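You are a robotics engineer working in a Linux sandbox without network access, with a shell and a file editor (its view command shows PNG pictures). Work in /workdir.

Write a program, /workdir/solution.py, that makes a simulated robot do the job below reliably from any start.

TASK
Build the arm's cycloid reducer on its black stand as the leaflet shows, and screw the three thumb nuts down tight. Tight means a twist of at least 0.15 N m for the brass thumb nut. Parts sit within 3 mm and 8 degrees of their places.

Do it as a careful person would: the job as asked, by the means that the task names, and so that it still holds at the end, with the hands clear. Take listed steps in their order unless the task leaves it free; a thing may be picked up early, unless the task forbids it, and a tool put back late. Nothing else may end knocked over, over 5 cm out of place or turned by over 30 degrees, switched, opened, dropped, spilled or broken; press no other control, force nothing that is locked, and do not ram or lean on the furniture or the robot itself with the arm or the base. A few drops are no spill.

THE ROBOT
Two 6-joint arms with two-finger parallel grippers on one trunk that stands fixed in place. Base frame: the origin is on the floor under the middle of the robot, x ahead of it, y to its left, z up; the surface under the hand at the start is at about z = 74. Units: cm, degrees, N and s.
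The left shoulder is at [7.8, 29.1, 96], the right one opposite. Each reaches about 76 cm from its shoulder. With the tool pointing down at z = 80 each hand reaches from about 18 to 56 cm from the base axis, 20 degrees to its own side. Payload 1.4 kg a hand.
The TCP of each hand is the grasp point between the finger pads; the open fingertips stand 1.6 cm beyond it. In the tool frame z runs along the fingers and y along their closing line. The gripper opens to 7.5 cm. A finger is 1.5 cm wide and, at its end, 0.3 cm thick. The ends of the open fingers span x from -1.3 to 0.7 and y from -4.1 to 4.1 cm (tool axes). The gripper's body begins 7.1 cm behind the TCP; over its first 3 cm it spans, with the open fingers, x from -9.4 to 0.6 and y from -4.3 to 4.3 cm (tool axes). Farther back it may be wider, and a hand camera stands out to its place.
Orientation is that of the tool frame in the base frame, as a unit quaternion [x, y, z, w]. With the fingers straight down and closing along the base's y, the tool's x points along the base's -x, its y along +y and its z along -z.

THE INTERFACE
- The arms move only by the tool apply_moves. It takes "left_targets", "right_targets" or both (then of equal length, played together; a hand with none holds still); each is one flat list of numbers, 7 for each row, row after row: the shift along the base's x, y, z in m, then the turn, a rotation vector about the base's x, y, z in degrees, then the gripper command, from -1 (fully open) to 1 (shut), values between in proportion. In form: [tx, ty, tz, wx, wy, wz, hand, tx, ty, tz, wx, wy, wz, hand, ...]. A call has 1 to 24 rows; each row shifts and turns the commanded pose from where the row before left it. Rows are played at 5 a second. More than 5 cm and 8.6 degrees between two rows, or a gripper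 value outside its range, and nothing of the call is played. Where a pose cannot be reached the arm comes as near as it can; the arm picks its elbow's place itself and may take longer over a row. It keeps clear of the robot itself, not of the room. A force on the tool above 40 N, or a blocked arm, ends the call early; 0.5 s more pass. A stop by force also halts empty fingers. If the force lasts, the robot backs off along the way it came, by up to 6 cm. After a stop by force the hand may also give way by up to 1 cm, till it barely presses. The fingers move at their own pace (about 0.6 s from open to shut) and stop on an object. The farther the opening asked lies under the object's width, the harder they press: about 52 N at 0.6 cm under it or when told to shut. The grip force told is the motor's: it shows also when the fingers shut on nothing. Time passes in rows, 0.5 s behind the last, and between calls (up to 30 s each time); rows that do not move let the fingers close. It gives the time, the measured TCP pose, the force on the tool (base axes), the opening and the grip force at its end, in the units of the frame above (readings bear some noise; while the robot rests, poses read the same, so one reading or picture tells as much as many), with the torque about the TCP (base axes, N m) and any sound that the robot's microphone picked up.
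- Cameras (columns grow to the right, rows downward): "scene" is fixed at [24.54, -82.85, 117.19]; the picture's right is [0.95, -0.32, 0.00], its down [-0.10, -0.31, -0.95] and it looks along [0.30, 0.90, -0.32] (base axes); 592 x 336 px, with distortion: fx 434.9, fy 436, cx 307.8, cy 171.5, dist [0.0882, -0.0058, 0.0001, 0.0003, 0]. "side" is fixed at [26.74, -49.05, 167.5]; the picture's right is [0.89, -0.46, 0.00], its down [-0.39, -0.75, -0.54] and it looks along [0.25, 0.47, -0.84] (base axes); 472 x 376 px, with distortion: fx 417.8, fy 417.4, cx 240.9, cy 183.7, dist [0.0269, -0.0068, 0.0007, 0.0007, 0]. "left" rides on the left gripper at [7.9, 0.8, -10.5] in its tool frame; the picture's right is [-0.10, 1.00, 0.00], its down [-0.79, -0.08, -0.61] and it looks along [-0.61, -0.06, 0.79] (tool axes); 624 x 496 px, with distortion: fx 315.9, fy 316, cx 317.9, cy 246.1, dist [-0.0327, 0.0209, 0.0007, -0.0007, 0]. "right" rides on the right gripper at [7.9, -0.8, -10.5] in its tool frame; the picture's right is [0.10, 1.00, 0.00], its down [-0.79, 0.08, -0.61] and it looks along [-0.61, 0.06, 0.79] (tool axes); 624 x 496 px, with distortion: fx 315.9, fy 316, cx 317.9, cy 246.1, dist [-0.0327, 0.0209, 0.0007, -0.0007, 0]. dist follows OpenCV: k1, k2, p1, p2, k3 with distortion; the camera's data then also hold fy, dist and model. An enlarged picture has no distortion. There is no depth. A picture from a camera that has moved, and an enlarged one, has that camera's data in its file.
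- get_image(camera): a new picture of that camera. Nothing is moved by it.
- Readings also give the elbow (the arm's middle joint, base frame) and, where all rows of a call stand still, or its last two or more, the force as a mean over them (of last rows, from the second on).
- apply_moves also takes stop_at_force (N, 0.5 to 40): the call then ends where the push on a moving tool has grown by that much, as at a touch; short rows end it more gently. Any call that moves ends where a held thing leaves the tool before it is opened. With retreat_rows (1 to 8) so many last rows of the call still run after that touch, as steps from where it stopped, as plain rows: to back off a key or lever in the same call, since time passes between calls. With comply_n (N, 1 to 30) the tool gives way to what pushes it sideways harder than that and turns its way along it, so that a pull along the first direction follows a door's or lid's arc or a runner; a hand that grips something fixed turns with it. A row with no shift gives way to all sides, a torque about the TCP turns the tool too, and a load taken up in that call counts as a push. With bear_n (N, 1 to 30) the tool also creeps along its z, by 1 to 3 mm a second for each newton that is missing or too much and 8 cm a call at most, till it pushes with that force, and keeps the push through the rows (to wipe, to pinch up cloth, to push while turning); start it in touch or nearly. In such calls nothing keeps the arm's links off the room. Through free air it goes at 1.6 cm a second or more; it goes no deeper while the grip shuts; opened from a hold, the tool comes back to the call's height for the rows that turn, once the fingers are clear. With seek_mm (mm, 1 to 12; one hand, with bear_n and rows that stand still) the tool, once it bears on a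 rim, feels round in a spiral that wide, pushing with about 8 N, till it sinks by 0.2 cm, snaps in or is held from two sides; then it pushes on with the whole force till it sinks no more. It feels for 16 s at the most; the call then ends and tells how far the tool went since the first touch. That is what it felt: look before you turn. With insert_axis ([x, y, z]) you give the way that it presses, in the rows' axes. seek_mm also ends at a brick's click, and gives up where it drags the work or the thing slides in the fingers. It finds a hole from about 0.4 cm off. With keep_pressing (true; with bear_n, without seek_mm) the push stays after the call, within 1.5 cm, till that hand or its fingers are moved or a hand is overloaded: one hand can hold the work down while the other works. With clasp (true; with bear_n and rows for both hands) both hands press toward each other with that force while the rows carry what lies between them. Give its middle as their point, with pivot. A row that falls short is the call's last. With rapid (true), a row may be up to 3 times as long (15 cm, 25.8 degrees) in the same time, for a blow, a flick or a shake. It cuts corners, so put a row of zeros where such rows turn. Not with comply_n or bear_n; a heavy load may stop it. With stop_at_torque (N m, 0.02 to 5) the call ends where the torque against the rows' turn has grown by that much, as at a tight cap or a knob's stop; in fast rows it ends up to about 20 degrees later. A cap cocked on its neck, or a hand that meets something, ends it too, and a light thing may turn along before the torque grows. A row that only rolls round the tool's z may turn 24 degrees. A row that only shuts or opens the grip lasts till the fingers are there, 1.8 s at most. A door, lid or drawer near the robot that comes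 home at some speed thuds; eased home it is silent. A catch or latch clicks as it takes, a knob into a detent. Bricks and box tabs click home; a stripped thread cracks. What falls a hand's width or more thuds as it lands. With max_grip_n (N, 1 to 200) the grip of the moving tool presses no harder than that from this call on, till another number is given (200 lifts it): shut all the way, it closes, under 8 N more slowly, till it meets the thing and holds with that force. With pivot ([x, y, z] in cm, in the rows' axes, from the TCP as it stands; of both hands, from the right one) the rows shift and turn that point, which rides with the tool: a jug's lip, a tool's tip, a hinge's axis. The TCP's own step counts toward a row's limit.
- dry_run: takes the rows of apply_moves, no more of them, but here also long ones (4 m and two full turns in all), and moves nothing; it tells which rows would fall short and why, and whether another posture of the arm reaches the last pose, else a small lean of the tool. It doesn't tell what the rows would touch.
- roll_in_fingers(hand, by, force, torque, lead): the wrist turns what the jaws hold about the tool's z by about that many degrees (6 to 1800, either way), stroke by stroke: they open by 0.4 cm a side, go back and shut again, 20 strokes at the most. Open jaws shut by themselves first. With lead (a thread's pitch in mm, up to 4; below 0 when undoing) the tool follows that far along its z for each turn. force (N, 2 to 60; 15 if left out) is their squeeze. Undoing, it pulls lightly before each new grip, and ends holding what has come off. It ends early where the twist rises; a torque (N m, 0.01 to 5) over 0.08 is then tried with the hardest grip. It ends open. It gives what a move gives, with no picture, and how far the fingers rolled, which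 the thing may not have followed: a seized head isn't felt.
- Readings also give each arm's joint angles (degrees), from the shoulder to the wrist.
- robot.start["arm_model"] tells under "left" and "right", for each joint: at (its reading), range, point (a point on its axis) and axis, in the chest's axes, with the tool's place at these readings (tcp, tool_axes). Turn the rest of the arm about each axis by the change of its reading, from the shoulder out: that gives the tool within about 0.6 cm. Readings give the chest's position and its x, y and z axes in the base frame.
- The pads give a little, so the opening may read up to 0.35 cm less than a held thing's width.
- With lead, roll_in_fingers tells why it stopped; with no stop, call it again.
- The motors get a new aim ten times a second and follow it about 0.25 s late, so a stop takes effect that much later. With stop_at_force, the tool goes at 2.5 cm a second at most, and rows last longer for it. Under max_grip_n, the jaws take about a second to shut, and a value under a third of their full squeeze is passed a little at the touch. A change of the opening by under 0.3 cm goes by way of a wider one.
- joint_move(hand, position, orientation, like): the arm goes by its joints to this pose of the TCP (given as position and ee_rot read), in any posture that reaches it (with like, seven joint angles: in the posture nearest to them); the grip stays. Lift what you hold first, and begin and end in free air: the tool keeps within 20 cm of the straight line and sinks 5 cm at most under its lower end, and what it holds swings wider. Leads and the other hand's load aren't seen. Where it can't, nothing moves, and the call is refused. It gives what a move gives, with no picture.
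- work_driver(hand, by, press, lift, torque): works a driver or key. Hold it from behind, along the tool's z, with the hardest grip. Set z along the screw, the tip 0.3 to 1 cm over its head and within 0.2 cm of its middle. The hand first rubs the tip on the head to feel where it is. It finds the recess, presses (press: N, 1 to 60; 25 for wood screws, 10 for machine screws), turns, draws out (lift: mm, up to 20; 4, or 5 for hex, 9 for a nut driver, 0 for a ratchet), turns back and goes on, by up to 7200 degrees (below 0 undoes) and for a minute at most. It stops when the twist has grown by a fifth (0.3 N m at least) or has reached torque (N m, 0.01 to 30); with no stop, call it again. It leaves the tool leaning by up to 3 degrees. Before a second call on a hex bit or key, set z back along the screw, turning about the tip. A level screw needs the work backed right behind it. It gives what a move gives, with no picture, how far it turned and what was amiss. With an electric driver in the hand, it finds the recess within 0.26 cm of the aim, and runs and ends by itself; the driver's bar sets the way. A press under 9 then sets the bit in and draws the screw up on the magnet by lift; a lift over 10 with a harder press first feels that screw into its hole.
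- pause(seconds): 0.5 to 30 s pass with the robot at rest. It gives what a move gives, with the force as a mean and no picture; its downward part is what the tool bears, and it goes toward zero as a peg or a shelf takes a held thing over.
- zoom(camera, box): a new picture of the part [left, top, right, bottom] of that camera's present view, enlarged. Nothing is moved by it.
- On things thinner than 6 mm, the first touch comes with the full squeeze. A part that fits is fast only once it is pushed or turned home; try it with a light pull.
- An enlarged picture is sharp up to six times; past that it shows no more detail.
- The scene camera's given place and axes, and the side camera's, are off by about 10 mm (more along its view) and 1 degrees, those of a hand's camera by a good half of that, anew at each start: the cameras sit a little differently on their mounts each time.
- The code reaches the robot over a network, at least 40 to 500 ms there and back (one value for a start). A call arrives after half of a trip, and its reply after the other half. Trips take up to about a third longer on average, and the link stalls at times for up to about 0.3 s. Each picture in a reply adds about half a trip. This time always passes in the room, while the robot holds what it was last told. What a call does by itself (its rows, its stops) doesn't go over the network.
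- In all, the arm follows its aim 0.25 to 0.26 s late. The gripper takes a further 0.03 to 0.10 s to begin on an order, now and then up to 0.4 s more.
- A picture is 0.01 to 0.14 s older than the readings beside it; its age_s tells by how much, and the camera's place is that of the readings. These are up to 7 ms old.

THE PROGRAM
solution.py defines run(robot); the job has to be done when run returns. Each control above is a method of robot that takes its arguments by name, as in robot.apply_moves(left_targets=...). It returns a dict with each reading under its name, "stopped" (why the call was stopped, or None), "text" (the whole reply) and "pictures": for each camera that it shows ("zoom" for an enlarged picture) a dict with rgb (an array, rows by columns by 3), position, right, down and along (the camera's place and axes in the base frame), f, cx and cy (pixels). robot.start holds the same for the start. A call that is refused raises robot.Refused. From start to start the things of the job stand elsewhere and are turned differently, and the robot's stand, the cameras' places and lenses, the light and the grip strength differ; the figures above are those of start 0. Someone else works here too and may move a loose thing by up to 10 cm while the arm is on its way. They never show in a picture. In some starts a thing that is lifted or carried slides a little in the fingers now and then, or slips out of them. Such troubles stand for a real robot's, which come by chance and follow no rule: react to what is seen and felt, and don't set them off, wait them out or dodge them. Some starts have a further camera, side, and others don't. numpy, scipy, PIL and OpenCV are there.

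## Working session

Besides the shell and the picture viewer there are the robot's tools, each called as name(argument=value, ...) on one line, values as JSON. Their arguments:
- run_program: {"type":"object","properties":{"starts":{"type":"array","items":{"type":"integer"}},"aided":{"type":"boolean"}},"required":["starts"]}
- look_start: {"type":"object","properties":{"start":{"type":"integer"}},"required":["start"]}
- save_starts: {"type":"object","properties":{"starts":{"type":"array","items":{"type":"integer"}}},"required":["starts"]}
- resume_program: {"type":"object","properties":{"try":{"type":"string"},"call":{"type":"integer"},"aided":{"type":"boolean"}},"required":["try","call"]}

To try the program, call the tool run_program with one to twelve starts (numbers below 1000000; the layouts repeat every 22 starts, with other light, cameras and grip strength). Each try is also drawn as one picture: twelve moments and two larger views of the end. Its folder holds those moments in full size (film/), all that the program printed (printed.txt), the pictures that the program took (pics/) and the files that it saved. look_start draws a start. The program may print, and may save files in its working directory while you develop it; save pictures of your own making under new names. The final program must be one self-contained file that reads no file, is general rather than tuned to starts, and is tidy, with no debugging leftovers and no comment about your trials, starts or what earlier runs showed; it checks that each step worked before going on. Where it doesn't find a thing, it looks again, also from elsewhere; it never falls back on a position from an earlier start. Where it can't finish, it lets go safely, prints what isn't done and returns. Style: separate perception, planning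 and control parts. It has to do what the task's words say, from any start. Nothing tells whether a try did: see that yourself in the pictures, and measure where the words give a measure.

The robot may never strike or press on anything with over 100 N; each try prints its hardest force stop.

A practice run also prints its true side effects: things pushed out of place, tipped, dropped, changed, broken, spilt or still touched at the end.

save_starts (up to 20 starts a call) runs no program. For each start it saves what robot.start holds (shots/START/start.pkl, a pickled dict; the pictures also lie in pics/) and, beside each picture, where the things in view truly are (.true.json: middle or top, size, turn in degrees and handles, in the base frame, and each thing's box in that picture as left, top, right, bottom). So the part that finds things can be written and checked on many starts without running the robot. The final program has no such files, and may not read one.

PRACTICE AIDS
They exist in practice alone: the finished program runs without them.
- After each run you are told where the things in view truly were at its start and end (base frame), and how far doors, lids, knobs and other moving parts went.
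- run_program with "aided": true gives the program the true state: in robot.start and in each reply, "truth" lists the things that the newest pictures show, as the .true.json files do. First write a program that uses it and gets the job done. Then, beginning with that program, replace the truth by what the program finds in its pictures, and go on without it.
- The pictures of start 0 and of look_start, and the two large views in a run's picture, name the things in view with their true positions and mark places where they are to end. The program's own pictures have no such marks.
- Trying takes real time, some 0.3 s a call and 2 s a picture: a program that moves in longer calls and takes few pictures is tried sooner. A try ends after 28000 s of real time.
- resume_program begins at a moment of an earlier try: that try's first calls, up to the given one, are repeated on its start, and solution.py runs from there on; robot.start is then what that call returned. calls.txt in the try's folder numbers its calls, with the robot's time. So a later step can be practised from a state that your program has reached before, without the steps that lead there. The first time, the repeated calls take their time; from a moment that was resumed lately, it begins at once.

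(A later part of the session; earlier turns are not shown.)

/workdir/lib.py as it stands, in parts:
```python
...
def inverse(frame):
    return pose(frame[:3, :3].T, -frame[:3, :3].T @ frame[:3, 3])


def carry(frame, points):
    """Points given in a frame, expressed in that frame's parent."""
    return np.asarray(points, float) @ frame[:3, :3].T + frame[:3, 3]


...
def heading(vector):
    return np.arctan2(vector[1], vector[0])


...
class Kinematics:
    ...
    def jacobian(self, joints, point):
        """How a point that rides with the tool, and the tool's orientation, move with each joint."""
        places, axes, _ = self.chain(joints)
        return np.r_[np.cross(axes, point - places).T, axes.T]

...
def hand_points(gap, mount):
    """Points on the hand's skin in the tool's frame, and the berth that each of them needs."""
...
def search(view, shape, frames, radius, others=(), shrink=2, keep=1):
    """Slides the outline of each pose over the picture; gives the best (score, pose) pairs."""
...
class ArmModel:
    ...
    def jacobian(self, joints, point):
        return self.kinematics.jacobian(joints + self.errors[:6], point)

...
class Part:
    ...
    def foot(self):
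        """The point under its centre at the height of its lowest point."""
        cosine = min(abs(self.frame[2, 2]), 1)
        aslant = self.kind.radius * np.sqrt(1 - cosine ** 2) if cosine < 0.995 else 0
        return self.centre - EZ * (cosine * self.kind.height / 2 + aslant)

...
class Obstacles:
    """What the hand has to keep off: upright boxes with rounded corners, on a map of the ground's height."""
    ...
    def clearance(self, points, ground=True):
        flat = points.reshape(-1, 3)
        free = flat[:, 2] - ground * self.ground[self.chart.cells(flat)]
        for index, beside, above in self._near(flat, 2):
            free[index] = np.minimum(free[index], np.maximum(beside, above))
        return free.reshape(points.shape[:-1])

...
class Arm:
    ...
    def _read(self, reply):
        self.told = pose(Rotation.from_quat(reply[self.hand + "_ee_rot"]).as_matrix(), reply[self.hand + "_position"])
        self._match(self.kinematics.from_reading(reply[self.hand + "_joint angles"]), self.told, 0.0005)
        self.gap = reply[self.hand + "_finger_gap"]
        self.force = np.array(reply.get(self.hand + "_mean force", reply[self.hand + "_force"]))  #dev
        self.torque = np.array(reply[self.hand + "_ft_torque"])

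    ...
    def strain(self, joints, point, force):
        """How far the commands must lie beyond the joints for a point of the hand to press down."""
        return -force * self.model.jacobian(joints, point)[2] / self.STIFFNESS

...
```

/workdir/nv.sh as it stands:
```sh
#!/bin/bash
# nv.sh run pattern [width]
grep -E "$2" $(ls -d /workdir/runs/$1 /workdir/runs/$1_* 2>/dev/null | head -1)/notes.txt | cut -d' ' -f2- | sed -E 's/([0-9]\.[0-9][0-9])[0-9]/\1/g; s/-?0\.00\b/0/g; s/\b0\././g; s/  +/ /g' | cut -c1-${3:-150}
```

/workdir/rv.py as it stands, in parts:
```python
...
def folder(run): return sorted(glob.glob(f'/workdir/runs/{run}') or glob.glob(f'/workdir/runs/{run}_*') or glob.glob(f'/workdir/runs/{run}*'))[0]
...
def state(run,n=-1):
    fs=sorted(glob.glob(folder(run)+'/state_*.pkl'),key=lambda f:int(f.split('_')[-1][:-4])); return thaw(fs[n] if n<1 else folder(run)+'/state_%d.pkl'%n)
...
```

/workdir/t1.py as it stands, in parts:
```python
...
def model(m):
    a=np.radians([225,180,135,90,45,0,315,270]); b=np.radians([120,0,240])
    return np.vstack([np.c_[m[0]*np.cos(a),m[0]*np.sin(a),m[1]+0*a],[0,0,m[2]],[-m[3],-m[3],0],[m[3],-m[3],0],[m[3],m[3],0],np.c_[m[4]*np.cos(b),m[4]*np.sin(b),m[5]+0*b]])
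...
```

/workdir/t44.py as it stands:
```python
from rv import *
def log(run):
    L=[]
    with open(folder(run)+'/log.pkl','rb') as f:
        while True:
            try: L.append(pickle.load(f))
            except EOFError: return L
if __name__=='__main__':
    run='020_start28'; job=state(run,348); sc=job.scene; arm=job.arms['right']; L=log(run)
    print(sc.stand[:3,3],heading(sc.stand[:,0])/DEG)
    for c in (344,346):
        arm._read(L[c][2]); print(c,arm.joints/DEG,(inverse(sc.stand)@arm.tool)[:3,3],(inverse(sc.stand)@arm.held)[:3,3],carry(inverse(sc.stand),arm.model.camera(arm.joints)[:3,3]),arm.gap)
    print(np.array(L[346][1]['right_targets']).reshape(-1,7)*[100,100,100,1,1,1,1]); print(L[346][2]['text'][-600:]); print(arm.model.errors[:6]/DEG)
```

```bash
cd /workdir; cat > t47.py <<'E'
# weight of each kind from the glide misses
from t44 import *
import re,collections
D=collections.defaultdict(list)
for d in sorted(glob.glob('runs/020_*')):
    run=os.path.basename(d); L=log(run); job=state(run,-1); kind=None; held=None
    for line in open(d+'/notes.txt'):
        w=line.split()
        if len(w)<5 or not w[0].startswith('c') or not w[0][1:].isdigit(): continue
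        c=int(w[0][1:])
        if w[3]=='load': kind=[k for k in KINDS if k.name in line][0]
        if w[3] in('set','lowered','SETBACK','sunk'): kind=None
        if w[3]=='glide':
            arm=job.arms[w[4]]; arm._read(L[c][2])
            miss=np.array(re.search(r'miss \((.*?)\)',line).group(1).split(),float)*DEG
            s=arm.strain(arm.joints,carry(arm.tool,PINCH),1.0)
            D[kind.name if kind else None].append((miss,s))
for k,v in D.items():
    m,s=np.array(v).transpose(1,0,2)
    print(k,len(m),'mean miss',(m.mean(0)/DEG).round(2),'strain/N',(s.mean(0)/DEG).round(2),'w',-((m*s).sum(0)/(s*s+1e-12).sum(0)).round(2))
E
python t47.py
```

```text
None 4610 mean miss [-0.01  0.03 -0.08  0.04 -0.02  0.04] strain/N [ 0.    0.32  0.21  0.15 -0.01 -0.01] w [-0.   -0.08  0.33 -0.45  0.33 -1.21]
eccentric cam 34 mean miss [-0.02 -0.14 -0.17  0.02  0.03 -0.  ] strain/N [0.   0.32 0.19 0.1  0.01 0.  ] w [-0.    0.43  0.87  0.92  0.35 14.52]
small red bearing 29 mean miss [ 0.01 -0.18 -0.05 -0.11 -0.   -0.01] strain/N [0.   0.34 0.21 0.2  0.   0.  ] w [-0.    0.51  0.24  0.37 -3.78  6.04]
lobed disc 36 mean miss [-0.01 -0.21 -0.2  -0.12  0.01 -0.  ] strain/N [0.   0.33 0.2  0.15 0.02 0.  ] w [-0.    0.62  0.96  0.85  0.16  0.19]
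bronze roller 208 mean miss [-0.03 -0.1  -0.21  0.03 -0.01 -0.02] strain/N [ 0.    0.34  0.21  0.17  0.   -0.  ] w [-0.    0.26  1.04  0.05  0.23 -8.94]
output flange 41 mean miss [ 0.03 -0.2  -0.28 -0.07 -0.04 -0.  ] strain/N [0.   0.35 0.22 0.2  0.02 0.  ] w [-0.    0.57  1.15  0.39  0.24 -5.98]
large black bearing 22 mean miss [ 0.02 -0.11 -0.24 -0.15 -0.02  0.03] strain/N [ 0.    0.36  0.22  0.17 -0.01  0.  ] w [-0.    0.27  1.11  1.04 -1.25 -3.48]
white spacer 58 mean miss [-0.04 -0.04 -0.26  0.12 -0.01 -0.  ] strain/N [ 0.    0.33  0.21  0.19 -0.   -0.  ] w [ -0.     0.07   1.18  -0.09  -1.8  -14.52]
cover 76 mean miss [ 0.   -0.25 -0.26 -0.37 -0.   -0.02] strain/N [0.   0.35 0.22 0.18 0.03 0.  ] w [-0.    0.67  1.19  1.74  0.61  2.27]
brass thumb nut 71 mean miss [-0.02 -0.22 -0.12 -0.14 -0.03  0.01] strain/N [0.   0.33 0.21 0.18 0.02 0.  ] w [-0.    0.6   0.55  1.06  0.24  6.77]
```

```bash
cd /workdir; cat > t47.py <<'E'
# weight of each kind from the glide misses
from t44 import *
import re,collections
D=collections.defaultdict(list)
for d in sorted(glob.glob('runs/020_*')+glob.glob('runs/01[5-9]_*')):
    run=os.path.basename(d)
    try: L=log(run); job=state(run,-1)
    except Exception as e: continue
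    kind=None; lines=open(d+'/notes.txt').read().split('\n')
    if not lines[0].startswith('c') or int(lines[0].split()[0][1:])>20: continue
    for line in lines:
        w=line.split()
        if len(w)<5 or not w[0].startswith('c') or not w[0][1:].isdigit(): continue
        c=int(w[0][1:])
        if w[3]=='load': kind=[k for k in KINDS if k.name in line][0]
        if w[3] in('set','lowered','SETBACK','sunk'): kind=None
        if w[3]=='glide' and int(w[5])<=6:
            arm=job.arms[w[4]]; b=c-1
            while w[4]+'_ee_rot' not in L[b][2]: b-=1
            arm._read(L[b][2]); before=arm.joints; arm._read(L[c][2])
            miss=np.array(re.search(r'miss \((.*?)\)',line).group(1).split(),float)*DEG
            if np.abs(miss).max()>2*DEG or (kind is None and arm.gap<2.5 and arm.gap>2.0): continue
            s=arm.strain(arm.joints,carry(arm.tool,PINCH),1.0)
            D[kind.name if kind else None].append((miss,s,arm.joints+miss-before))
for k,v in D.items():
    m,s,go=np.array(v).transpose(1,0,2)/DEG
    print(k,len(m))
    for j in (1,2,3):
        up,dn=go[:,j]>.2,go[:,j]<-.2
        a,b=np.median(m[up,j]),np.median(m[dn,j])
        print('   j',j,up.sum(),dn.sum(),'miss +%.2f -%.2f'%(a,b),'weight %.2f'%(-(a+b)/2/s[:,j].mean()),'fric short %.2f'%((a-b)/2))
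E
python t47.py 2>&1 | grep -v Warn
```

```text
None 2795
   j 1 929 1280 miss +-0.06 --0.09 weight 0.23 fric short 0.02
   j 2 989 1405 miss +-0.17 -0.02 weight 0.39 fric short -0.10
   j 3 1276 1114 miss +-0.09 -0.05 weight 0.10 fric short -0.07
eccentric cam 44
   j 1 37 4 miss +-0.19 --0.12 weight 0.47 fric short -0.03
   j 2 33 9 miss +-0.14 --0.17 weight 0.83 fric short 0.01
   j 3 7 37 miss +0.02 --0.03 weight 0.04 fric short 0.03
small red bearing 28
   j 1 25 3 miss +-0.17 --0.09 weight 0.39 fric short -0.04
   j 2 22 2 miss +-0.05 -0.46 weight -1.02 fric short -0.25
   j 3 2 26 miss +-0.73 --0.09 weight 2.63 fric short -0.32
lobed disc 51
   j 1 26 10 miss +-0.23 --0.19 weight 0.68 fric short -0.02
   j 2 36 9 miss +-0.08 --0.12 weight 0.51 fric short 0.02
   j 3 7 44 miss +-0.20 --0.24 weight 1.80 fric short 0.02
bronze roller 247
   j 1 196 25 miss +-0.17 --0.14 weight 0.45 fric short -0.01
   j 2 176 44 miss +-0.18 -0.04 weight 0.33 fric short -0.11
   j 3 26 218 miss +-0.12 --0.03 weight 0.46 fric short -0.05
output flange 53
   j 1 17 17 miss +-0.23 --0.21 weight 0.64 fric short -0.01
   j 2 24 23 miss +-0.28 --0.46 weight 1.66 fric short 0.09
   j 3 19 34 miss +0.01 --0.22 weight 0.54 fric short 0.11
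large black bearing 34
   j 1 13 6 miss +-0.28 --0.21 weight 0.68 fric short -0.04
   j 2 18 14 miss +-0.04 --0.22 weight 0.59 fric short 0.09
   j 3 10 24 miss +-0.23 --0.23 weight 1.51 fric short -0.00
white spacer 50
   j 1 40 2 miss +-0.09 --0.31 weight 0.57 fric short 0.11
   j 2 35 9 miss +-0.19 -0.06 weight 0.31 fric short -0.12
   j 3 4 44 miss +-0.41 -0.11 weight 0.74 fric short -0.26
cover 72
   j 1 10 29 miss +-0.33 --0.20 weight 0.76 fric short -0.07
   j 2 30 33 miss +-0.24 --0.17 weight 0.96 fric short -0.03
   j 3 27 45 miss +-0.56 --0.31 weight 2.44 fric short -0.13
brass thumb nut 61
   j 1 34 8 miss +-0.28 --0.16 weight 0.63 fric short -0.06
   j 2 36 14 miss +-0.19 --0.10 weight 0.67 fric short -0.04
   j 3 10 50 miss +-0.31 --0.11 weight 1.07 fric short -0.10
```

```bash
cd /workdir; ./nv.sh 020_start40 '^c[0-9]+ p(189|19[0-6]) .*(glide|wiggle|line)' 170; ./nv.sh 020_start23 '^c[0-9]+ p(18[2-7]) .*(glide|wiggle|line)' 170; ./nv.sh 020_start40 'pick cover' 170 | head -3;  ./nv.sh 020_start40 'wiggle' 170 | tail -3
```

```text
p189 t975 glide right 5 miss (.08 -.36 -.15 .17 .12 -.11) (-.09 -.15 -.20) F (.4 .3 2.8)
p189 t976 glide right 3 miss (-.10 .35 .36 .09 -.09 .17) (.32 .31 .30) F (.9 0 -3)
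p189 t978 glide right 3 miss (.13 -.15 -.18 -.02 .2 -.22) (-.10 -.20 -.13) F (.5 0 2.7)
p189 t981 glide right 4 miss (.02 -.15 .02 -.62 -.02 0) (-.23 -.17 -.11) F (-.6 -.2 -3.6)
p190 t986 glide right 13 miss (.02 -.32 -.52 -.07 .13 .18) (-.24 -.21 -.58) F (.3 .6 1.1)
p191 t986 line cover gap 1.00 miss (.53 .26) twist (.56 -.89 -.21)
p191 t988 glide right 3 miss (0 -.52 .29 -.78 -.09 .15) (-.25 -.09 -.38) F (1.7 1.2 2)
p192 t988 line cover gap .04 miss (.21 .12) twist (.55 -.92 -.12)
p192 t990 glide right 3 miss (.03 0 -.17 -.72 -.03 .03) (-.32 -.18 -.15) F (.8 1.7 -3)
p193 t990 line cover gap .31 miss (.63 .32) twist (1.00 -1.83 -.10)
p193 t992 glide right 3 miss (0 -.31 -.23 -.21 -.02 -.07) (-.22 -.09 -.42) F (5.6 3.5 .3)
p194 t992 line cover gap -.01 miss (.18 .08) twist (.32 -.67 .08)
p194 t994 glide right 3 miss (-.01 -.11 -.14 -.68 .03 .06) (-.33 -.16 -.25) F (-2.8 -2.2 -2.7)
p195 t994 line cover gap .35 miss (.60 .29) twist (.74 -1.51 .08)
p195 t996 glide right 3 miss (.02 -.30 -.10 -.76 -.07 .12) (-.35 -.19 -.40) F (2.2 2.5 -.6)
p196 t996 line cover gap .04 miss (.35 .18) twist (.59 -1.02 -.08)
p196 t998 glide right 3 miss (.03 -.05 .27 -1.02 -.03 .01) (-.26 -.15 0) F (-3.2 -.7 -3.1)
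p182 t846 glide left 21 miss (.01 -.38 -1.49 .02 -.08 -.02) (-.53 .36 -1.24) F (6.2 -2.2 -1.7)
p183 t846 line cover gap .20 miss (.57 -.62) twist (-1.11 -1.57 -.02)
p183 t848 glide left 3 miss (-.03 -.12 -.62 -.13 -.02 .05) (-.25 .21 -.50) F (5.2 -3 .5)
p184 t848 line cover gap 0 miss (.23 -.20) twist (-.49 -.70 -.02)
p184 t849 glide left 3 miss (-.06 -.06 -.54 -.17 -.07 -.01) (-.20 .23 -.40) F (-1.5 1 -2)
p185 t849 line cover gap .17 miss (.55 -.43) twist (-.98 -1.33 -.05)
p185 t851 glide left 3 miss (-.03 -.25 .05 -.81 .17 -.07) (-.29 .17 -.32) F (-7.9 4.8 -1.4)
p186 t851 line cover gap .20 miss (.33 -.18) twist (-.38 -.87 .07)
p186 t853 wiggle (-.88 .09 -.03) miss (-.07 -.07 -.34 -.34 -.21 -.17) drift (0 0 0 .27 .09 .01)
p187 t853 line cover gap -.01 miss (.20 -.19) twist (-.56 -.64 .06)
p187 t855 glide left 3 miss (-.15 -.09 -.28 -.74 .01 -.01) (-.26 .35 -.34) F (-7.5 4.4 -2.5)
p187 t939 pick cover left moved (.14 .50 -1) .43 joints (-12.27 67.75 -32.66 11.63 1.69 -1.32)
p189 t972 pick cover right moved (-.19 -.14 0) .40 joints (38.21 15.68 53.84 -4.87 11.51 -22.89)
p201 t1022 pick cover right moved (0 -.05 0) -.04 joints (-24.98 23.84 40.89 -.30 -11.69 27.31)
p253 t1279 wiggle (-.45 .18 .12) miss (.03 0 -.32 -.04 .08 0) drift (0 0 0 .13 0 .01)
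p284 t1602 wiggle (-.18 -.10 -.02) miss (.10 0 -.13 -.03 .06 .09) drift (0 0 0 .14 -.02 -.02)
p285 t1605 wiggle (-.23 .21 .05) miss (.07 .03 -.06 .08 .05 .08) drift (0 0 0 .11 -.04 -.05)
```

```bash
cd /workdir; cat > t48.py <<'E'
from t44 import *
import re
for d in sorted(glob.glob('runs/020_*'))[:6]:
    run=os.path.basename(d); L=log(run); job=state(run,-1); D=[]
    for line in open(d+'/notes.txt'):
        w=line.split()
        if len(w)>4 and w[3]=='press':
            c=int(w[0][1:]); hand='left' if 'left_targets' in L[c][1] else 'right'; arm=job.arms[hand]; arm._read(L[c][2])
            lag=np.array(re.search(r'lag \((.*?)\)',line).group(1).split(),float)*DEG
            J=arm.kinematics.jacobian(arm.joints,arm.told[:3,3]); tau=J.T@np.r_[arm.force/100,arm.torque]
            D.append((lag,tau))
    l,t=np.array(D).transpose(1,0,2); print(run,len(l),-(l*t).sum(0)/(l*l).sum(0))
E
python t48.py; cat > t49.py <<'E'
from t44 import *
import re
for run,cs in (('020_start40',range(512,530)),('020_start23',range(497,512))):
    L=log(run); job=state(run,-1)
    for c in cs:
        if L[c][0]!='apply_moves': continue
        hand='left' if 'left_targets' in L[c][1] else 'right'; arm=job.arms[hand]; arm._read(L[c][2])
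        J=arm.kinematics.jacobian(arm.joints,arm.told[:3,3]); tau=J.T@np.r_[arm.force/100,arm.torque]
        print(c,arm.gap,(arm.joints/DEG).round(1),(tau).round(2),(arm.strain(arm.joints,carry(arm.tool,PINCH),1)/DEG)[1:4].round(2))
E
python t49.py
```

```text
020_start23 14 [ 44.867  95.09  113.516 -19.879  -1.568   9.288]
020_start27 13 [ 36.33   76.459 118.714 -48.019   0.669   3.531]
020_start28 11 [ 24.032  58.796 113.57  -12.897   4.677   3.767]
020_start29 14 [ 68.77   50.895 110.261  28.117  -2.622   6.372]
020_start31 20 [ 12.351  74.773 115.943  24.557   3.263   9.1  ]
020_start32 2 [ 68.162 147.532 178.719 -44.772   2.852  35.536]
513 6.8 [ 38.1  15.7  54.5  -5.1  11.6 -23.2] [-0.05 -0.78 -0.7  -0.21  0.    0.04] [0.19 0.14 0.17]
514 6.8 [ 38.3  15.2  54.1  -5.3  11.8 -23.5] [-0.19  0.8   0.41  0.13 -0.2  -0.03] [0.2  0.15 0.18]
515 6.8 [ 38.   15.7  54.6  -5.2  11.5 -23.1] [-0.03 -0.83 -0.74 -0.28  0.03 -0.08] [0.19 0.14 0.17]
516 5.1 [ 38.1  15.7  54.6  -5.1  11.7 -23.2] [-0.01  0.08  0.08  0.04  0.01  0.01] [0.19 0.14 0.17]
517 5.1 [ 38.   10.1  52.9   2.9  11.7 -23.2] [ 0.04  1.02  1.01  0.3  -0.03  0.03] [0.19 0.16 0.16]
519 5.1 [ 28.9  48.1 -30.1  45.4  -0.1   2.2] [ 0.26 -0.57 -0.46 -0.17  0.09 -0.04] [0.36 0.22 0.18]
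521 5.1 [ 28.9  48.8 -29.   43.7  -0.    2.3] [ 0.14 -1.18 -1.14 -0.58 -0.01 -0.03] [0.36 0.22 0.18]
523 5.1 [ 28.9  48.6 -29.8  45.5  -0.    2.3] [ 0.59  1.4   0.54 -0.18  0.17  0.04] [0.36 0.22 0.17]
525 5.1 [ 29.   48.3 -28.2  42.9  -0.    2.5] [ 0.19 -0.73 -1.83 -1.57 -0.01 -0.01] [0.37 0.23 0.18]
527 5.1 [ 29.   48.3 -29.2  44.8  -0.1   2.5] [-0.32  1.64  1.73  0.97 -0.11 -0.02] [0.36 0.22 0.17]
529 5.1 [ 29.   48.3 -28.4  43.5  -0.    2.3] [ 0.55  0.06 -0.6  -0.67  0.12  0.08] [0.36 0.22 0.18]
497 6.76 [ -8.9  56.1 -16.3  21.1  20.3 -34.1] [-0.26  0.41  1.65  1.34  0.06  0.21] [0.38 0.22 0.24]
498 6.76 [ -9.   56.7 -17.   20.9  20.7 -34.1] [0.44 0.77 1.85 1.35 0.18 0.2 ] [0.38 0.22 0.25]
499 6.75 [ -8.8  56.5 -16.5  21.   20.4 -34. ] [-0.62 -0.59 -1.8  -1.34 -0.22 -0.22] [0.38 0.22 0.24]
500 5.1 [ -8.9  56.5 -16.5  21.1  20.4 -33.9] [0.14 0.68 1.27 0.81 0.06 0.04] [0.38 0.22 0.24]
501 5.1 [ -8.9  54.4 -17.1  25.1  20.4 -33.9] [ 0.37  1.36  0.65  0.04  0.02 -0.02] [0.37 0.22 0.22]
503 5.1 [-32.4  56.8 -42.6  47.  -17.7  27.4] [ 1.11  0.48 -0.82 -1.24  0.41  0.12] [0.4  0.24 0.24]
505 5.1 [-32.6  56.9 -41.7  45.  -17.6  27.1] [ 0.29 -0.75 -1.51 -1.34  0.09  0.18] [0.4  0.24 0.25]
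507 5.1 [-32.6  56.8 -42.3  46.5 -17.5  27.1] [-0.07  1.21  1.03  0.52 -0.01 -0.01] [0.4  0.24 0.24]
509 5.1 [-32.6  57.  -42.4  45.7 -17.8  27.2] [-0.38  1.61  2.62  2.23 -0.13 -0.26] [0.4  0.24 0.25]
511 5.1 [-32.5  57.  -41.9  45.2 -17.5  27.3] [ 0.31  0.08  0.3   0.32  0.11 -0.04] [0.4  0.24 0.25]
```

```bash
cd /workdir; ls runs | tr '\n' ' '; echo; grep -H -E 'SOUND|does not sit well|not seen at its place|fingers missed|stand is not seen' runs/0{1,2}*/notes.txt | sed 's/runs.//; s/.notes.txt//' | cut -c1-140 | awk -F: '{c[$1]++; if (c[$1]<=4) print}'
```

```text
003_start0 004_start0 005_start0 005_start22 006_start0 006_start110 006_start22 006_start44 006_start66 006_start88 007_start0 008_start0 008_start1 008_start2 009_start0 010_start0 011_start0 011_start22 011_start44 011_start66 012_start0 012_start1 012_start6 012_start7 013_start0 013_start1 013_start3 013_start7 014_start0 014_start2 014_start3 015_start2 016_start2 017_start0 017_start1 017_start12 017_start14 017_start16 017_start19 017_start20 017_start4 017_start6 017_start7 017_start8 017_start9 018_start10 018_start14 018_start18 018_start21 018_start8 018_start9 019_start14 019_start21 019_start8 019_start9 020_start23 020_start27 020_start28 020_start29 020_start31 020_start32 020_start33 020_start35 020_start37 020_start39 020_start40 020_start43 021_start28 
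013_start1:    raise Setback("the stand is not seen well")
013_start1:lib.Setback: the stand is not seen well
014_start0:    raise Setback("the " + kind.name + " does not sit well in the fingers")
014_start0:lib.Setback: the brass thumb nut does not sit well in the fingers
017_start14:c355 p148 t609 SETBACK the stand is not seen well
017_start14:c395 p161 t671 SETBACK the stand is not seen well
017_start14:c613 p229 t1025 SETBACK the stand is not seen well
017_start14:c665 p239 t1121 SETBACK the stand is not seen well
017_start16:c546 p196 t852 SETBACK the fingers missed the white spacer
017_start8:c465 p184 t752 SETBACK the bronze roller is not seen at its place
017_start9:c259 p113 t451 SETBACK the fingers missed the lobed disc
017_start9:c270 p116 t475 SETBACK the fingers missed the lobed disc
017_start9:c279 p118 t495 SETBACK the fingers missed the lobed disc
017_start9:c288 p120 t515 SETBACK the fingers missed the lobed disc
020_start28:c348 p129 t645 SETBACK the output flange does not sit well in the fingers
```

```bash
cd /workdir; cat > t50.py <<'E'
# slides in the fingers: second 'load' measurement of the same hold
import glob,re,numpy as np
for d in sorted(glob.glob('runs/01*')+glob.glob('runs/02*')):
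    first=True; out=[]; n=0
    try: lines=open(d+'/notes.txt').read().split('\n')
    except: continue
    for l in lines:
        w=l.split()
        if len(w)<5: continue
        if w[3]=='gripped': first=True; n+=1
        if w[3]=='load':
            v=[np.array(x.split(),float) for x in re.findall(r'\((.*?)\)',l)]
            if len(v)==2 and ((not first and np.linalg.norm(v[0])>.15) or np.linalg.norm(v[1][:2])>6 and 'cam' not in l): out.append('#%d %s %s %s %.2f %.0f'%(n,w[1],w[5] if not w[5][0].isdigit() else w[4],'1st' if first else '2nd',np.linalg.norm(v[0]),np.linalg.norm(v[1])))
            first=False
    if out: print(d[5:],n,out[:7])
E
python t50.py
```

```text
014_start0 6 ['#6 p79 thumb 2nd 0.23 0', '#6 p84 thumb 2nd 0.29 1', '#6 p97 thumb 2nd 0.39 1', '#6 p102 thumb 2nd 0.99 14']
014_start2 1 ['#1 p47 thumb 2nd 0.21 1', '#1 p50 thumb 2nd 0.16 0', '#1 p53 thumb 2nd 0.23 1', '#1 p56 thumb 2nd 0.24 0', '#1 p59 thumb 2nd 0.20 1', '#1 p75 thumb 2nd 0.22 0', '#1 p78 thumb 2nd 0.30 1']
014_start3 7 ['#6 p77 cover 2nd 0.22 3', '#7 p98 thumb 2nd 0.17 0', '#7 p101 thumb 2nd 0.18 1', '#7 p104 thumb 2nd 0.22 1', '#7 p110 thumb 2nd 0.19 1', '#7 p113 thumb 2nd 0.26 0']
017_start16 27 ['#15 p131 roller 1st 1.44 15']
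017_start4 24 ['#20 p192 cover 2nd 0.49 3']
017_start9 8 ['#1 p59 cam 2nd 1.17 10', '#1 p61 cam 2nd 0.23 17']
020_start28 14 ['#14 p129 flange 2nd 0.89 16']
020_start37 15 ['#11 p111 roller 1st 0.20 12']
020_start39 25 ['#13 p126 flange 1st 0.16 27']
```

```bash
cd /workdir; ./nv.sh 020_start37 '^c(3[7-9][0-9]|40[0-9]) ' 190 | tail -32; echo; ./nv.sh 020_start28 '^c(33[4-9]|34[0-9]) ' 190; ./nv.sh 020_start39 '^c[0-9]+ p12[4-8] .*(load|pick|inspect|gripped|plan)' 190
```

```text
p130 t795 gear lobed disc .72 (0 -.18 0) cam -89.08 yaw -167.38 mesh -.11
p130 t795 checkpoint
p130 t795 plan output flange [[left .33 False] [right 10.35 False] [None inf False]] [[left .16] [right .28]]
p130 t801 glide left 11 miss (-.07 .18 -.22 -.02 -.05 -.02) (-.10 .07 .01) F (3 -.5 -.1)
p131 t801 inspect output flange .74 288 (44.96 26.80 73.95) (-.14 -.16)
p131 t801 pick output flange left moved (.31 .05 0) 0 joints (-6.39 27.25 33.46 4.22 4.46 -6.62)
p131 t803 glide left 5 miss (-.07 -.21 -.15 -.30 .07 .01) (-.29 .05 -.24) F (-.4 -.8 2.5)
p131 t804 glide left 3 miss (.20 .03 .12 .30 -.32 0) (.22 -.06 .12) F (1 .4 -1.4)
p131 t806 glide left 3 miss (-.04 -.18 -.42 -.26 .10 0) (-.47 .04 -.32) F (-2.5 .5 1.3)
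p131 t806 SETBACK the fingers do not get down to the output flange
p131 t806 checkpoint
p131 t808 plan output flange [[left .60 False] [right 10.62 False] [None inf False]] [[left .18] [right .30]]
p131 t814 glide left 14 miss (-.11 -.37 .09 -.09 -.09 .20) (-.06 .09 -.20) F (-4.3 -1.1 -.2)
p132 t814 inspect output flange .71 289 (44.95 26.70 73.93) (-.07 -.01)
p132 t814 pick output flange left moved (-.01 -.10 0) 0 joints (-1.43 29.07 29.68 9.89 -15.88 33.30)
p132 t816 glide left 5 miss (.12 -.08 -.39 0 -.01 .05) (-.32 -.07 -.21) F (-.9 -.4 1.5)
p132 t817 glide left 3 miss (-.03 -.21 .05 -.04 -.12 .05) (-.04 .05 -.12) F (-3.7 -.7 2)
p132 t819 glide left 3 miss (.12 .03 -.25 .09 .08 .03) (-.14 -.10 -.06) F (3 0 -1.4)
p132 t821 gripped 2.41 (1.33 .18 3.64)
p132 t822 glide left 4 miss (-.08 -.18 .28 -.5 -.03 -.03) (-.05 .06 -.04) F (-.4 .3 -2.7)
p133 t822 load output flange .63 242 (-.10 0 .03) (.09 -.12 .02)
p133 t822 best turn .02
p133 t825 STOPPED time: 825.8
p133 t825 SETBACK stopped in row 8 (left hand): the held thing left the tool; the commanded pose is now the measured one
p133 t825 checkpoint
p133 t833 glide left 16 miss (.10 -.29 .04 -.01 -.18 .20) (-.04 -.03 -.23) F (-4.9 3.5 -1.7)
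p134 t833 scan (61.09 .05 74) [[white spacer (60.53 -10.29 74.12) .65 False] [bronze roller (59.43 -16.67 74.03) .51 True]]
p134 t842 glide left 29 miss (-.04 .04 -.09 -.05 .12 -.06) (-.03 -.05 -.02) F (2.7 3.3 .5)
p134 t850 glide right 31 miss (-.18 .14 -1.01 1.32 .30 -.13) (0 .15 -.22) F (-5.6 -5.9 -.4)
p135 t850 scan (59.67 14.56 74) []
p135 t856 glide right 18 miss (-.40 -.70 .24 -.29 .37 -.60) (-.13 .16 -.35) F (5.3 3.9 2.7)
p136 t856 scan (42.8 -5.2 74) [[white spacer (60.21 -10.53 74.02) .69 False]]

p124 t624 press 0 miss (.07 0 -.16) F (4.8 1.7 -.6) lag (.18 -1.16 .75 -.40 -.43 .01)
p124 t624 lowered -.16 0
p124 t627 glide right 4 miss (.09 0 .07 -.14 -.02 -.05) (0 -.06 .03) F (-.2 .6 -2.2)
p125 t627 fitted bronze roller .77 167 (.01 0 0) (.01 .02 -.03) (-.32 -.10)
p125 t627 gear lobed disc .95 (-.01 -.20 -.01) cam -88.49 yaw -167.53 mesh -.17
p125 t627 checkpoint
p125 t627 plan output flange [[right 3.60 False] [left 11.05 False] [None inf False]] [[left 7.25] [right .16]]
p125 t632 glide right 12 miss (-.04 -.10 -.1 1.04 -.27 .09) (.25 .23 .03) F (4.1 1.8 1.2)
p126 t632 inspect output flange .76 284 (65.90 -5.65 74.02) (-.03 -.23)
p126 t632 pick output flange right moved (.89 .06 0) 0 joints (20.13 72.42 -47.79 32.49 1.40 -3.10)
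p126 t635 glide right 5 miss (.14 .02 2.24 -.54 .18 .18) (.75 .05 1.35) F (3.9 1.4 2.8)
p126 t636 glide right 3 miss (-.06 -.39 1.35 -.71 -.11 -.12) (.11 .17 .29) F (-2.6 -1.3 1.4)
p126 t637 glide right 3 miss (.17 .29 .17 -.15 .09 .17) (.18 -.18 .39) F (-2 .7 -.6)
p126 t639 gripped 2.38 (2.22 .26 3.66)
p126 t641 glide right 4 miss (-.01 -1.07 2.62 -1.44 0 0) (.14 .08 .22) F (8.4 3 -1.8)
p127 t641 load output flange .57 252 (-.45 .02 .44) (.2 .03 .34)
p127 t641 best turn .15
p127 t645 glide right 14 miss (.19 .63 -1.41 4.04 -.78 .36) (.75 .14 .43) F (-5 1 .3)
p128 t645 sight .07 956 (.21 1.46 .46 0 .01 0) held .10 (-.01 -.13 .01) (-.31 .08 .57)
p129 t645 load output flange .12 267 (-.58 .09 .66) (-.6 -15.87 .37)
p129 t645 SETBACK the output flange does not sit well in the fingers
p129 t645 checkpoint
p124 t689 inspect output flange .70 296 (22.71 33.88 74.00) (.42 -1.29)
p124 t689 pick output flange left moved (.11 -.04 0) 0 joints (2.97 10.46 57.25 25.35 .48 35.86)
p124 t697 plan output flange [[left 4.60 True] [left 4.64 True] [left 4.75 True]] [[left .20] [right .32]]
p125 t707 inspect output flange .71 305 (22.50 33.92 74.04) (1.03 -1.24)
p125 t707 pick output flange left moved (-.20 .03 0) 0 joints (12.26 28.82 37.85 43.01 -.40 .90)
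p125 t713 gripped 2.39 (-.73 .13 3.85)
p126 t714 load output flange .47 261 (.04 .02 -.15) (-8.19 .2 25.64)
p126 t726 plan output flange [[left .38 False] [right 57.43 False] [None inf False]] [[left .20] [right .32]]
p127 t731 inspect output flange .76 290 (46.53 33.12 73.94) (.20 -.80)
p127 t731 pick output flange left moved (.27 -.10 0) 0 joints (6.63 28.91 29.86 2.74 -2.94 -2.13)
p127 t737 gripped 2.39 (1.38 -.21 3.70)
p128 t739 load output flange .71 246 (.08 .01 0) (0 .06 -.59)
```

```bash
cd /workdir; grep -c 'SETBACK.*left the tool' runs/0{17,18,19,20}*/notes.txt | grep -v ':0'; ./nv.sh 020_start40 'plan push|sweep|SETBACK|inspect brass|pick brass|plan brass' 200 | tail -42 | head -30; cat t38.py; cat t41.py
```

```text
runs/017_start19/notes.txt:3
runs/020_start37/notes.txt:1
p337 t2281 inspect brass thumb nut .53 176 (71.26 -.27 74.23) (-.20 -.40)
p337 t2281 pick brass thumb nut right moved (-.03 -.12 0) 0 joints (17.61 89.79 -57.66 -11.23 19.48 84.27)
p337 t2288 sweep from (.30 .33 1.85) (-8.9 -2.1 6.1)
p340 t2305 plan push brass thumb nut (71.27 -.13 74) 36.68 9.85 right (-1.19 1.60 0)
p341 t2328 inspect brass thumb nut .54 176 (71.21 -.25 74.26) (-.19 -.40)
p341 t2328 pick brass thumb nut right moved (-.05 -.12 0) 0 joints (17.62 89.71 -57.47 -11.33 19.48 84.27)
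p341 t2335 sweep from (.36 .32 1.98) (8.2 1.9 3.3)
p344 t2351 plan push brass thumb nut (71.27 -.12 74) 36.65 9.87 right (-1.19 1.60 0)
p345 t2375 inspect brass thumb nut .53 176 (71.24 -.25 74.25) (-.20 -.33)
p345 t2375 pick brass thumb nut right moved (-.03 -.12 0) 0 joints (17.63 89.73 -57.53 -11.30 19.48 84.27)
p345 t2381 sweep from (.37 .31 1.91) (2.6 .9 2.9)
p347 t2389 SETBACK the brass thumb nut cannot be brought to its place
p348 t2401 plan push brass thumb nut (71.22 -.22 74) 36.68 12.26 right (-1.19 1.60 0)
p349 t2424 inspect brass thumb nut .52 176 (71.26 -.35 74.23) (-.19 -.30)
p349 t2424 pick brass thumb nut right moved (.03 -.12 0) 0 joints (17.68 90.22 -60.41 -6.82 19.08 83.62)
p349 t2431 sweep from (.10 .28 1.53) (.4 -.7 3.7)
p352 t2447 plan push brass thumb nut (71.16 -.14 74) 34.77 11.60 right (-1.19 1.60 0)
p353 t2471 inspect brass thumb nut .52 176 (71.17 -.26 74.28) (-.20 -.32)
p353 t2471 pick brass thumb nut right moved (0 -.12 0) 0 joints (17.77 90.41 -60.82 -6.60 19.08 83.62)
p353 t2478 sweep from (.28 .11 1.45) (-9.4 -3 4.4)
p356 t2494 plan push brass thumb nut (71.18 -.11 74) 34.84 11.90 right (-1.19 1.60 0)
p357 t2518 inspect brass thumb nut .52 176 (71.15 -.26 74.25) (-.20 -.37)
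p357 t2518 pick brass thumb nut right moved (-.02 -.14 0) 0 joints (17.77 90.21 -60.41 -6.82 19.08 83.62)
p357 t2525 sweep from (.23 .25 1.4) (.2 -.8 3.5)
p360 t2541 plan push brass thumb nut (71.07 -.19 74) 33.78 13.32 right (-1.19 1.60 0)
p361 t2567 inspect brass thumb nut .52 177 (71.05 -.28 74.22) (-.20 -.34)
p361 t2567 pick brass thumb nut right moved (-.02 -.08 0) 0 joints (17.74 89.68 -59.29 -7.40 19.09 83.61)
p361 t2573 sweep from (.18 .48 1.51) (.6 0 3.1)
p364 t2590 plan push brass thumb nut (71.06 -.22 74) 33.79 13.73 right (-1.19 1.60 0)
p365 t2615 inspect brass thumb nut .53 176 (71.04 -.32 74.26) (-.19 -.32)
from rv import *
ims=[]
for run in sys.argv[1:]:
    ks=[k for k in kept(run) if k['label'] in('inspect','dragged')][:4]
    ims+=[show(k,.5) for k in ks]
save('a',grid(ims,4))
from t34 import *
import time
for i in sys.argv[1:]:
    s,k,at=[(14,NUT,(71,4)),(8,NUT,(65,-8)),(21,ROLLER,(64,7)),(21,NUT,(75,5)),(21,SMALL_BEARING,(69,7)),(9,DISC,(72,0)),(21,ROLLER,(71,0))][int(i)]
    job=state('019_start%d'%s,0); sc=job.scene; M={h:a.model for h,a in job.arms.items()}
    part=min(sc.spare(k),key=lambda p:length(p.foot[:2]-at))
    while True:
        seat=open_seats(sc)[0]; sp=[p for p in sc.spare(seat.kind) if p is not part]
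        if seat.kind is k and len(sp)<=max(0,-sc.missing(k)): break
        if sp: sc.loose.remove(sp[0])
        sc.seat(Part(seat.kind,seat.frame))
    sc.loose=[p for p in sc.loose if KINDS.index(p.kind)>=KINDS.index(k)]
    if k is NUT: sc.fitted=[p for p in sc.fitted if p.kind is not NUT]
    ob=Obstacles(sc,part); t=time.time()
    pc=min(grasp_costs(m,part,ob,opening_for(k)).min() for m in M.values())
    p=plan_push(M,sc,part)
    if not p.hand: print(s,k.name,'none'); continue
    m=M[p.hand]; P,b=hand_points(7.5,m.mount)
    end=min(grasp_costs(m,Part(k,shifted(part.frame,p.push)),ob,opening_for(k)).min() for m in M.values())
    cl=[(ob.clearance(swept(upright(s*p.push)@p.grasp,P))+(P[:,2]>0)) for s in(0,.5,1)]
    print(s,k.name,'pinch %.1f push %.1f end %.1f'%(pc,p.cost,end),p.hand,p.push.round(1),(m.rough_joints(p.grasp)/DEG).round(),'tilt %.0f'%(np.arccos(-p.grasp[2,2])/DEG),np.min(cl,1).round(2),P[cl[0].argmin()].round(1),'way',(unit(p.push)@p.grasp[:3,:3]).round(1),'hover',(hover(m,ob,part,p.grasp)-p.grasp)[2,3].round(1),'%.0fs'%(time.time()-t),flush=True)grep: runs/018*/notes.txt: No such file or directory
```

```bash
cd /workdir; ./nv.sh 020_start40 'plan push|sweep|SETBACK|pick brass' 170 | grep -A9 -m1 'plan push'; ./nv.sh 020_start40 '^c[0-9]+ p(337|338|339) ' 170; python rv.py 020_start40 337,338,339 .7; python - <<'E'
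from rv import *
job=state('020_start40',-1); sc=job.scene; print(sc.stand[:3,3],heading(sc.stand[:,0])/DEG,[(p.kind.name,carry(inverse(sc.stand),p.foot)) for p in sc.loose])
for h,a in job.arms.items(): print(h,a.model.errors[:6]/DEG)
E
```

```text
p300 t1845 plan push brass thumb nut (72.04 -3.29 74) 76.61 18.27 right (-1.87 3.53 0)
p301 t1866 pick brass thumb nut right moved (.33 .53 0) 0 joints (17.16 86.6 -60.55 4.13 10.97 79.5)
p301 t1872 sweep from (-.47 -.34 1.04) (5 1.6 -1.4)
p304 t1889 plan push brass thumb nut (71.33 -.15 74) 38.24 9.07 right (-1.19 1.60 0)
p305 t1910 pick brass thumb nut right moved (-.07 -.12 0) 0 joints (17.6 90.02 -58.14 -10.98 19.48 84.27)
p305 t1917 sweep from (.41 .31 1.88) (7.2 2.2 2.8)
p308 t1934 plan push brass thumb nut (71.31 -.16 74) 37.84 8.76 right (-1.19 1.60 0)
p309 t1956 pick brass thumb nut right moved (-.04 -.12 0) 0 joints (17.59 89.83 -57.74 -11.19 19.48 84.27)
p309 t1963 sweep from (.31 .36 1.87) (3.3 1.7 4.8)
p312 t1980 plan push brass thumb nut (71.33 -.16 74) 38.31 9.01 right (-1.19 1.60 0)
p337 t2281 inspect brass thumb nut .53 176 (71.26 -.27 74.23) (-.20 -.40)
p337 t2281 pick brass thumb nut right moved (-.03 -.12 0) 0 joints (17.61 89.79 -57.66 -11.23 19.48 84.27)
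p337 t2283 glide right 4 miss (-.06 .48 -.16 .45 -.12 -.25) (.09 .14 .64) F (-10.3 -1.2 3.8)
p337 t2285 glide right 4 miss (-.03 .53 1.33 .54 -.74 -.77) (.42 .35 1.95) F (7.6 3.2 2)
p337 t2286 glide right 4 miss (-.01 .94 .06 1.51 -.87 -1.46) (.32 .34 1.88) F (-2.1 .5 4)
p337 t2288 glide right 4 miss (-.03 .74 .72 .43 -.77 -1.27) (.30 .33 1.75) F (-8.9 -2.1 6.1)
p337 t2288 sweep from (.30 .33 1.85) (-8.9 -2.1 6.1)
p338 t2291 glide right 6 miss (.54 1.39 -.16 2.23 -.62 -1.13) (.80 -.31 2.46) F (1.1 -1.2 .6)
p338 t2293 glide right 8 miss (-.03 .88 -.05 1.45 .82 -.31) (.60 0 1.50) F (4.9 1.5 -.3)
p339 t2295 glide right 4 miss (-.15 -2.58 -.66 .88 2.78 .60) (-.16 -.59 -3.55) F (14.7 7.1 -10.5)
p339 t2305 glide right 33 miss (0 .06 -.66 .22 -.03 .11) (-.13 -.06 -.30) F (3.7 2.4 -.5)
[53.595 -5.985 80.198] -2.893515490436414 [('white spacer', array([28.602, 43.145, -6.198]))]
left [-2.876 -3.053  2.415 -6.195  1.116 -1.099]
right [-2.282 -0.671  0.886  1.716  0.279 -2.445]
```

View /workdir/v/a.png

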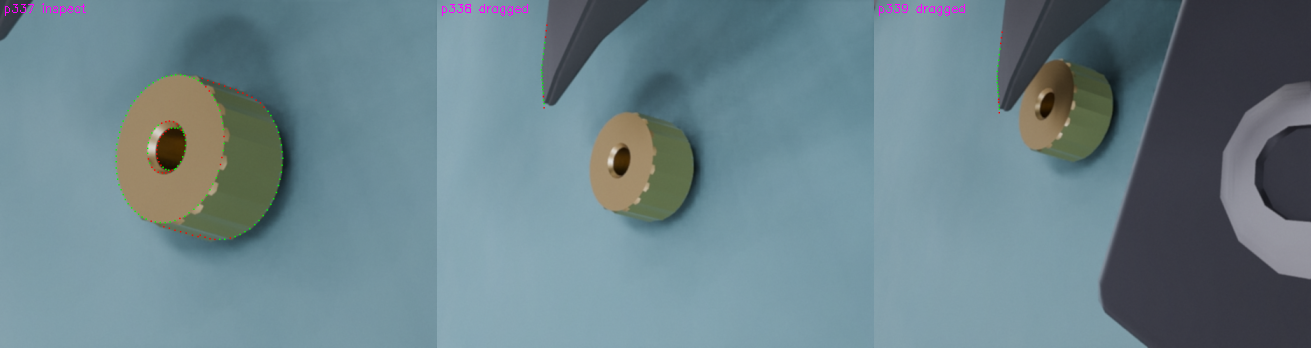

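```bash
cd /workdir; cat > t51.py <<'E'
from t44 import *
import re
run='020_start40'; L=log(run); job=state(run,-1); sc=job.scene; arm=job.arms['right']
P,b=hand_points(7.5,arm.model.mount); ob=Obstacles(sc)
print([(p.kind.name,p.foot.round(1)) for p in sc.fitted[-3:]])
lines=[l for l in open(folder(run)+'/notes.txt')]
n=0
for i,l in enumerate(lines):
    if 'sweep from' in l:
        n+=1
        if n not in(1,2,12,15): continue
        for l in lines[i:i+4]:
            c=int(l.split()[0][1:]); arm._read(L[c][2]); T=inverse(arm.tool)@sc.stand
            cl=ob.clearance(carry(arm.tool,P)); k=cl.argmin()
            print(c,'min clear %.1f'%cl[k],P[k].round(1),'studs',carry(T,STUDS+4.1*EZ).round(1).tolist(),'flange',carry(T,4.6*EZ).round(1),'corner',carry(T,[7.8,7.8,0]).round(1),'cam',carry(inverse(T),arm.model.mount[:3,3]).round(1),arm.force)
        print('up in tool',T[:3,2].round(2))
E
python t51.py; ls runs/020_start40/film | head -30
```

```text
[('cover', array([0. , 0. , 1.9])), ('brass thumb nut', array([6.2, 0. , 2.7])), ('brass thumb nut', array([-3.1, -5.4,  2.7]))]
950 min clear 1.1 [  5.4  -0.7 -12.1] studs [[5.1, -2.7, -13.5], [14.7, -4.3, -18.0], [5.8, -8.2, -22.7]] flange [  8.5  -4.6 -18.3] corner [11.  -2.8 -6.8] cam [7.  4.6 3.7] [ 5.   1.6 -1.4]
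952 min clear 0.3 [ 0.7 -4.   1.6] studs [[3.3, -1.8, -14.3], [12.9, -3.5, -18.8], [4.0, -7.4, -23.4]] flange [  6.7  -3.8 -19.1] corner [ 9.3 -1.8 -7.6] cam [6.3 6.1 2.3] [2.1 0.6 0.4]
953 min clear 0.6 [  0.6  -5.  -10. ] studs [[0.6, -2.9, -14.4], [10.2, -4.7, -18.9], [1.3, -8.6, -23.5]] flange [  4.   -5.  -19.2] corner [ 6.5 -2.8 -7.7] cam [5.3 8.8 2.9] [ 8.1  1.7 -1.9]
955 min clear 1.5 [  0.6  -5.  -10. ] studs [[1.4, -5.3, -12.7], [11.0, -7.2, -17.1], [2.2, -11.1, -21.7]] flange [  4.8  -7.5 -17.4] corner [ 7.3 -5.2 -6. ] cam [5.4 8.2 5.9] [-1.5 -0.9 -2.8]
up in tool [-0.09  0.83 -0.54]
965 min clear 0.6 [  9.   -2.3 -13.6] studs [[4.4, -1.6, -13.9], [14.5, -3.0, -17.3], [6.2, -5.2, -23.8]] flange [  8.4  -2.8 -18.5] corner [ 9.4 -3.4 -6.6] cam [6.1 5.1 3.5] [7.2 2.2 2.8]
967 min clear 0.8 [  9.   -2.3 -13.6] studs [[3.9, -1.7, -13.8], [13.9, -3.0, -17.4], [5.6, -5.2, -23.8]] flange [  7.8  -2.8 -18.5] corner [ 9.  -3.5 -6.6] cam [5.8 5.5 3.6] [-3.9 -3.5  2.9]
968 min clear 1.1 [  1.8  -0.2 -12. ] studs [[2.3, -0.9, -14.2], [12.3, -2.2, -18.0], [3.7, -4.5, -24.2]] flange [  6.1  -2.  -19. ] corner [ 7.6 -2.6 -7.1] cam [5.  6.8 2.7] [ 7.2  0.9 -1.6]
970 min clear 1.0 [  3.6  -0.5 -12.1] studs [[2.7, -1.4, -13.8], [12.4, -2.9, -18.1], [3.6, -5.5, -23.7]] flange [  6.2  -2.8 -18.7] corner [ 8.3 -2.8 -7. ] cam [5.4 6.4 3. ] [ 12.8   5.3 -10.1]
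up in tool [-0.03  0.92 -0.39]
1117 min clear 0.7 [  9.   -2.3 -13.6] studs [[4.3, -1.6, -13.8], [14.4, -3.1, -17.3], [6.1, -5.2, -23.8]] flange [  8.3  -2.8 -18.5] corner [ 9.3 -3.5 -6.6] cam [6.  5.2 3.6] [2.6 0.9 2.9]
1119 min clear 0.8 [  9.   -2.3 -13.6] studs [[3.9, -1.7, -13.8], [13.9, -3.0, -17.4], [5.5, -5.2, -23.8]] flange [  7.8  -2.8 -18.5] corner [ 8.9 -3.6 -6.6] cam [5.8 5.5 3.7] [10.6  0.3 -1.5]
1120 min clear 1.1 [  1.8  -0.2 -12. ] studs [[1.9, -0.8, -14.2], [11.8, -2.0, -18.0], [3.5, -4.5, -24.2]] flange [  5.7  -2.  -19. ] corner [ 7.  -2.5 -7.1] cam [4.6 7.1 2.6] [11.9  3.5 -4.1]
1122 min clear 0.9 [  1.8  -0.2 -12. ] studs [[2.2, -1.4, -13.8], [12.0, -2.7, -17.8], [3.5, -5.4, -23.6]] flange [  5.9  -2.7 -18.6] corner [ 7.6 -2.7 -6.7] cam [4.8 6.8 3. ] [14.2  6.4 -9.5]
up in tool [-0.03  0.92 -0.38]
1164 min clear 0.7 [  9.   -2.3 -13.6] studs [[4.2, -1.7, -13.9], [14.3, -3.2, -17.4], [6.0, -5.8, -23.7]] flange [  8.2  -3.1 -18.5] corner [ 9.2 -3.1 -6.6] cam [6.  5.3 3.5] [ 0.2 -0.8  3.5]
1166 min clear 0.8 [  9.   -2.3 -13.6] studs [[4.0, -1.8, -13.8], [14.0, -3.2, -17.3], [5.7, -5.7, -23.6]] flange [  7.9  -3.1 -18.4] corner [ 9.  -3.3 -6.5] cam [5.8 5.4 3.6] [ 4.3 -0.1  0.8]
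1167 min clear 1.2 [  1.8  -0.2 -12. ] studs [[2.2, -1.1, -14.2], [12.2, -2.4, -17.9], [3.8, -5.0, -24.1]] flange [  6.1  -2.4 -18.9] corner [ 7.3 -2.6 -7. ] cam [4.9 6.9 2.7] [ 5.1  1.3 -0.9]
1169 min clear 1.0 [  1.8  -0.2 -12. ] studs [[2.5, -1.8, -13.6], [12.4, -3.3, -17.5], [3.9, -6.1, -23.4]] flange [  6.3  -3.3 -18.4] corner [ 7.9 -3.  -6.5] cam [5.  6.5 3.5] [11.8  5.1 -7.4]
up in tool [-0.02  0.91 -0.41]
00_0s.png
01_58s.png
02_147s.png
03_237s.png
04_375s.png
05_722s.png
06_891s.png
07_1223s.png
08_1506s.png
09_1863s.png
10_2564s.png
11_2762s.png
```

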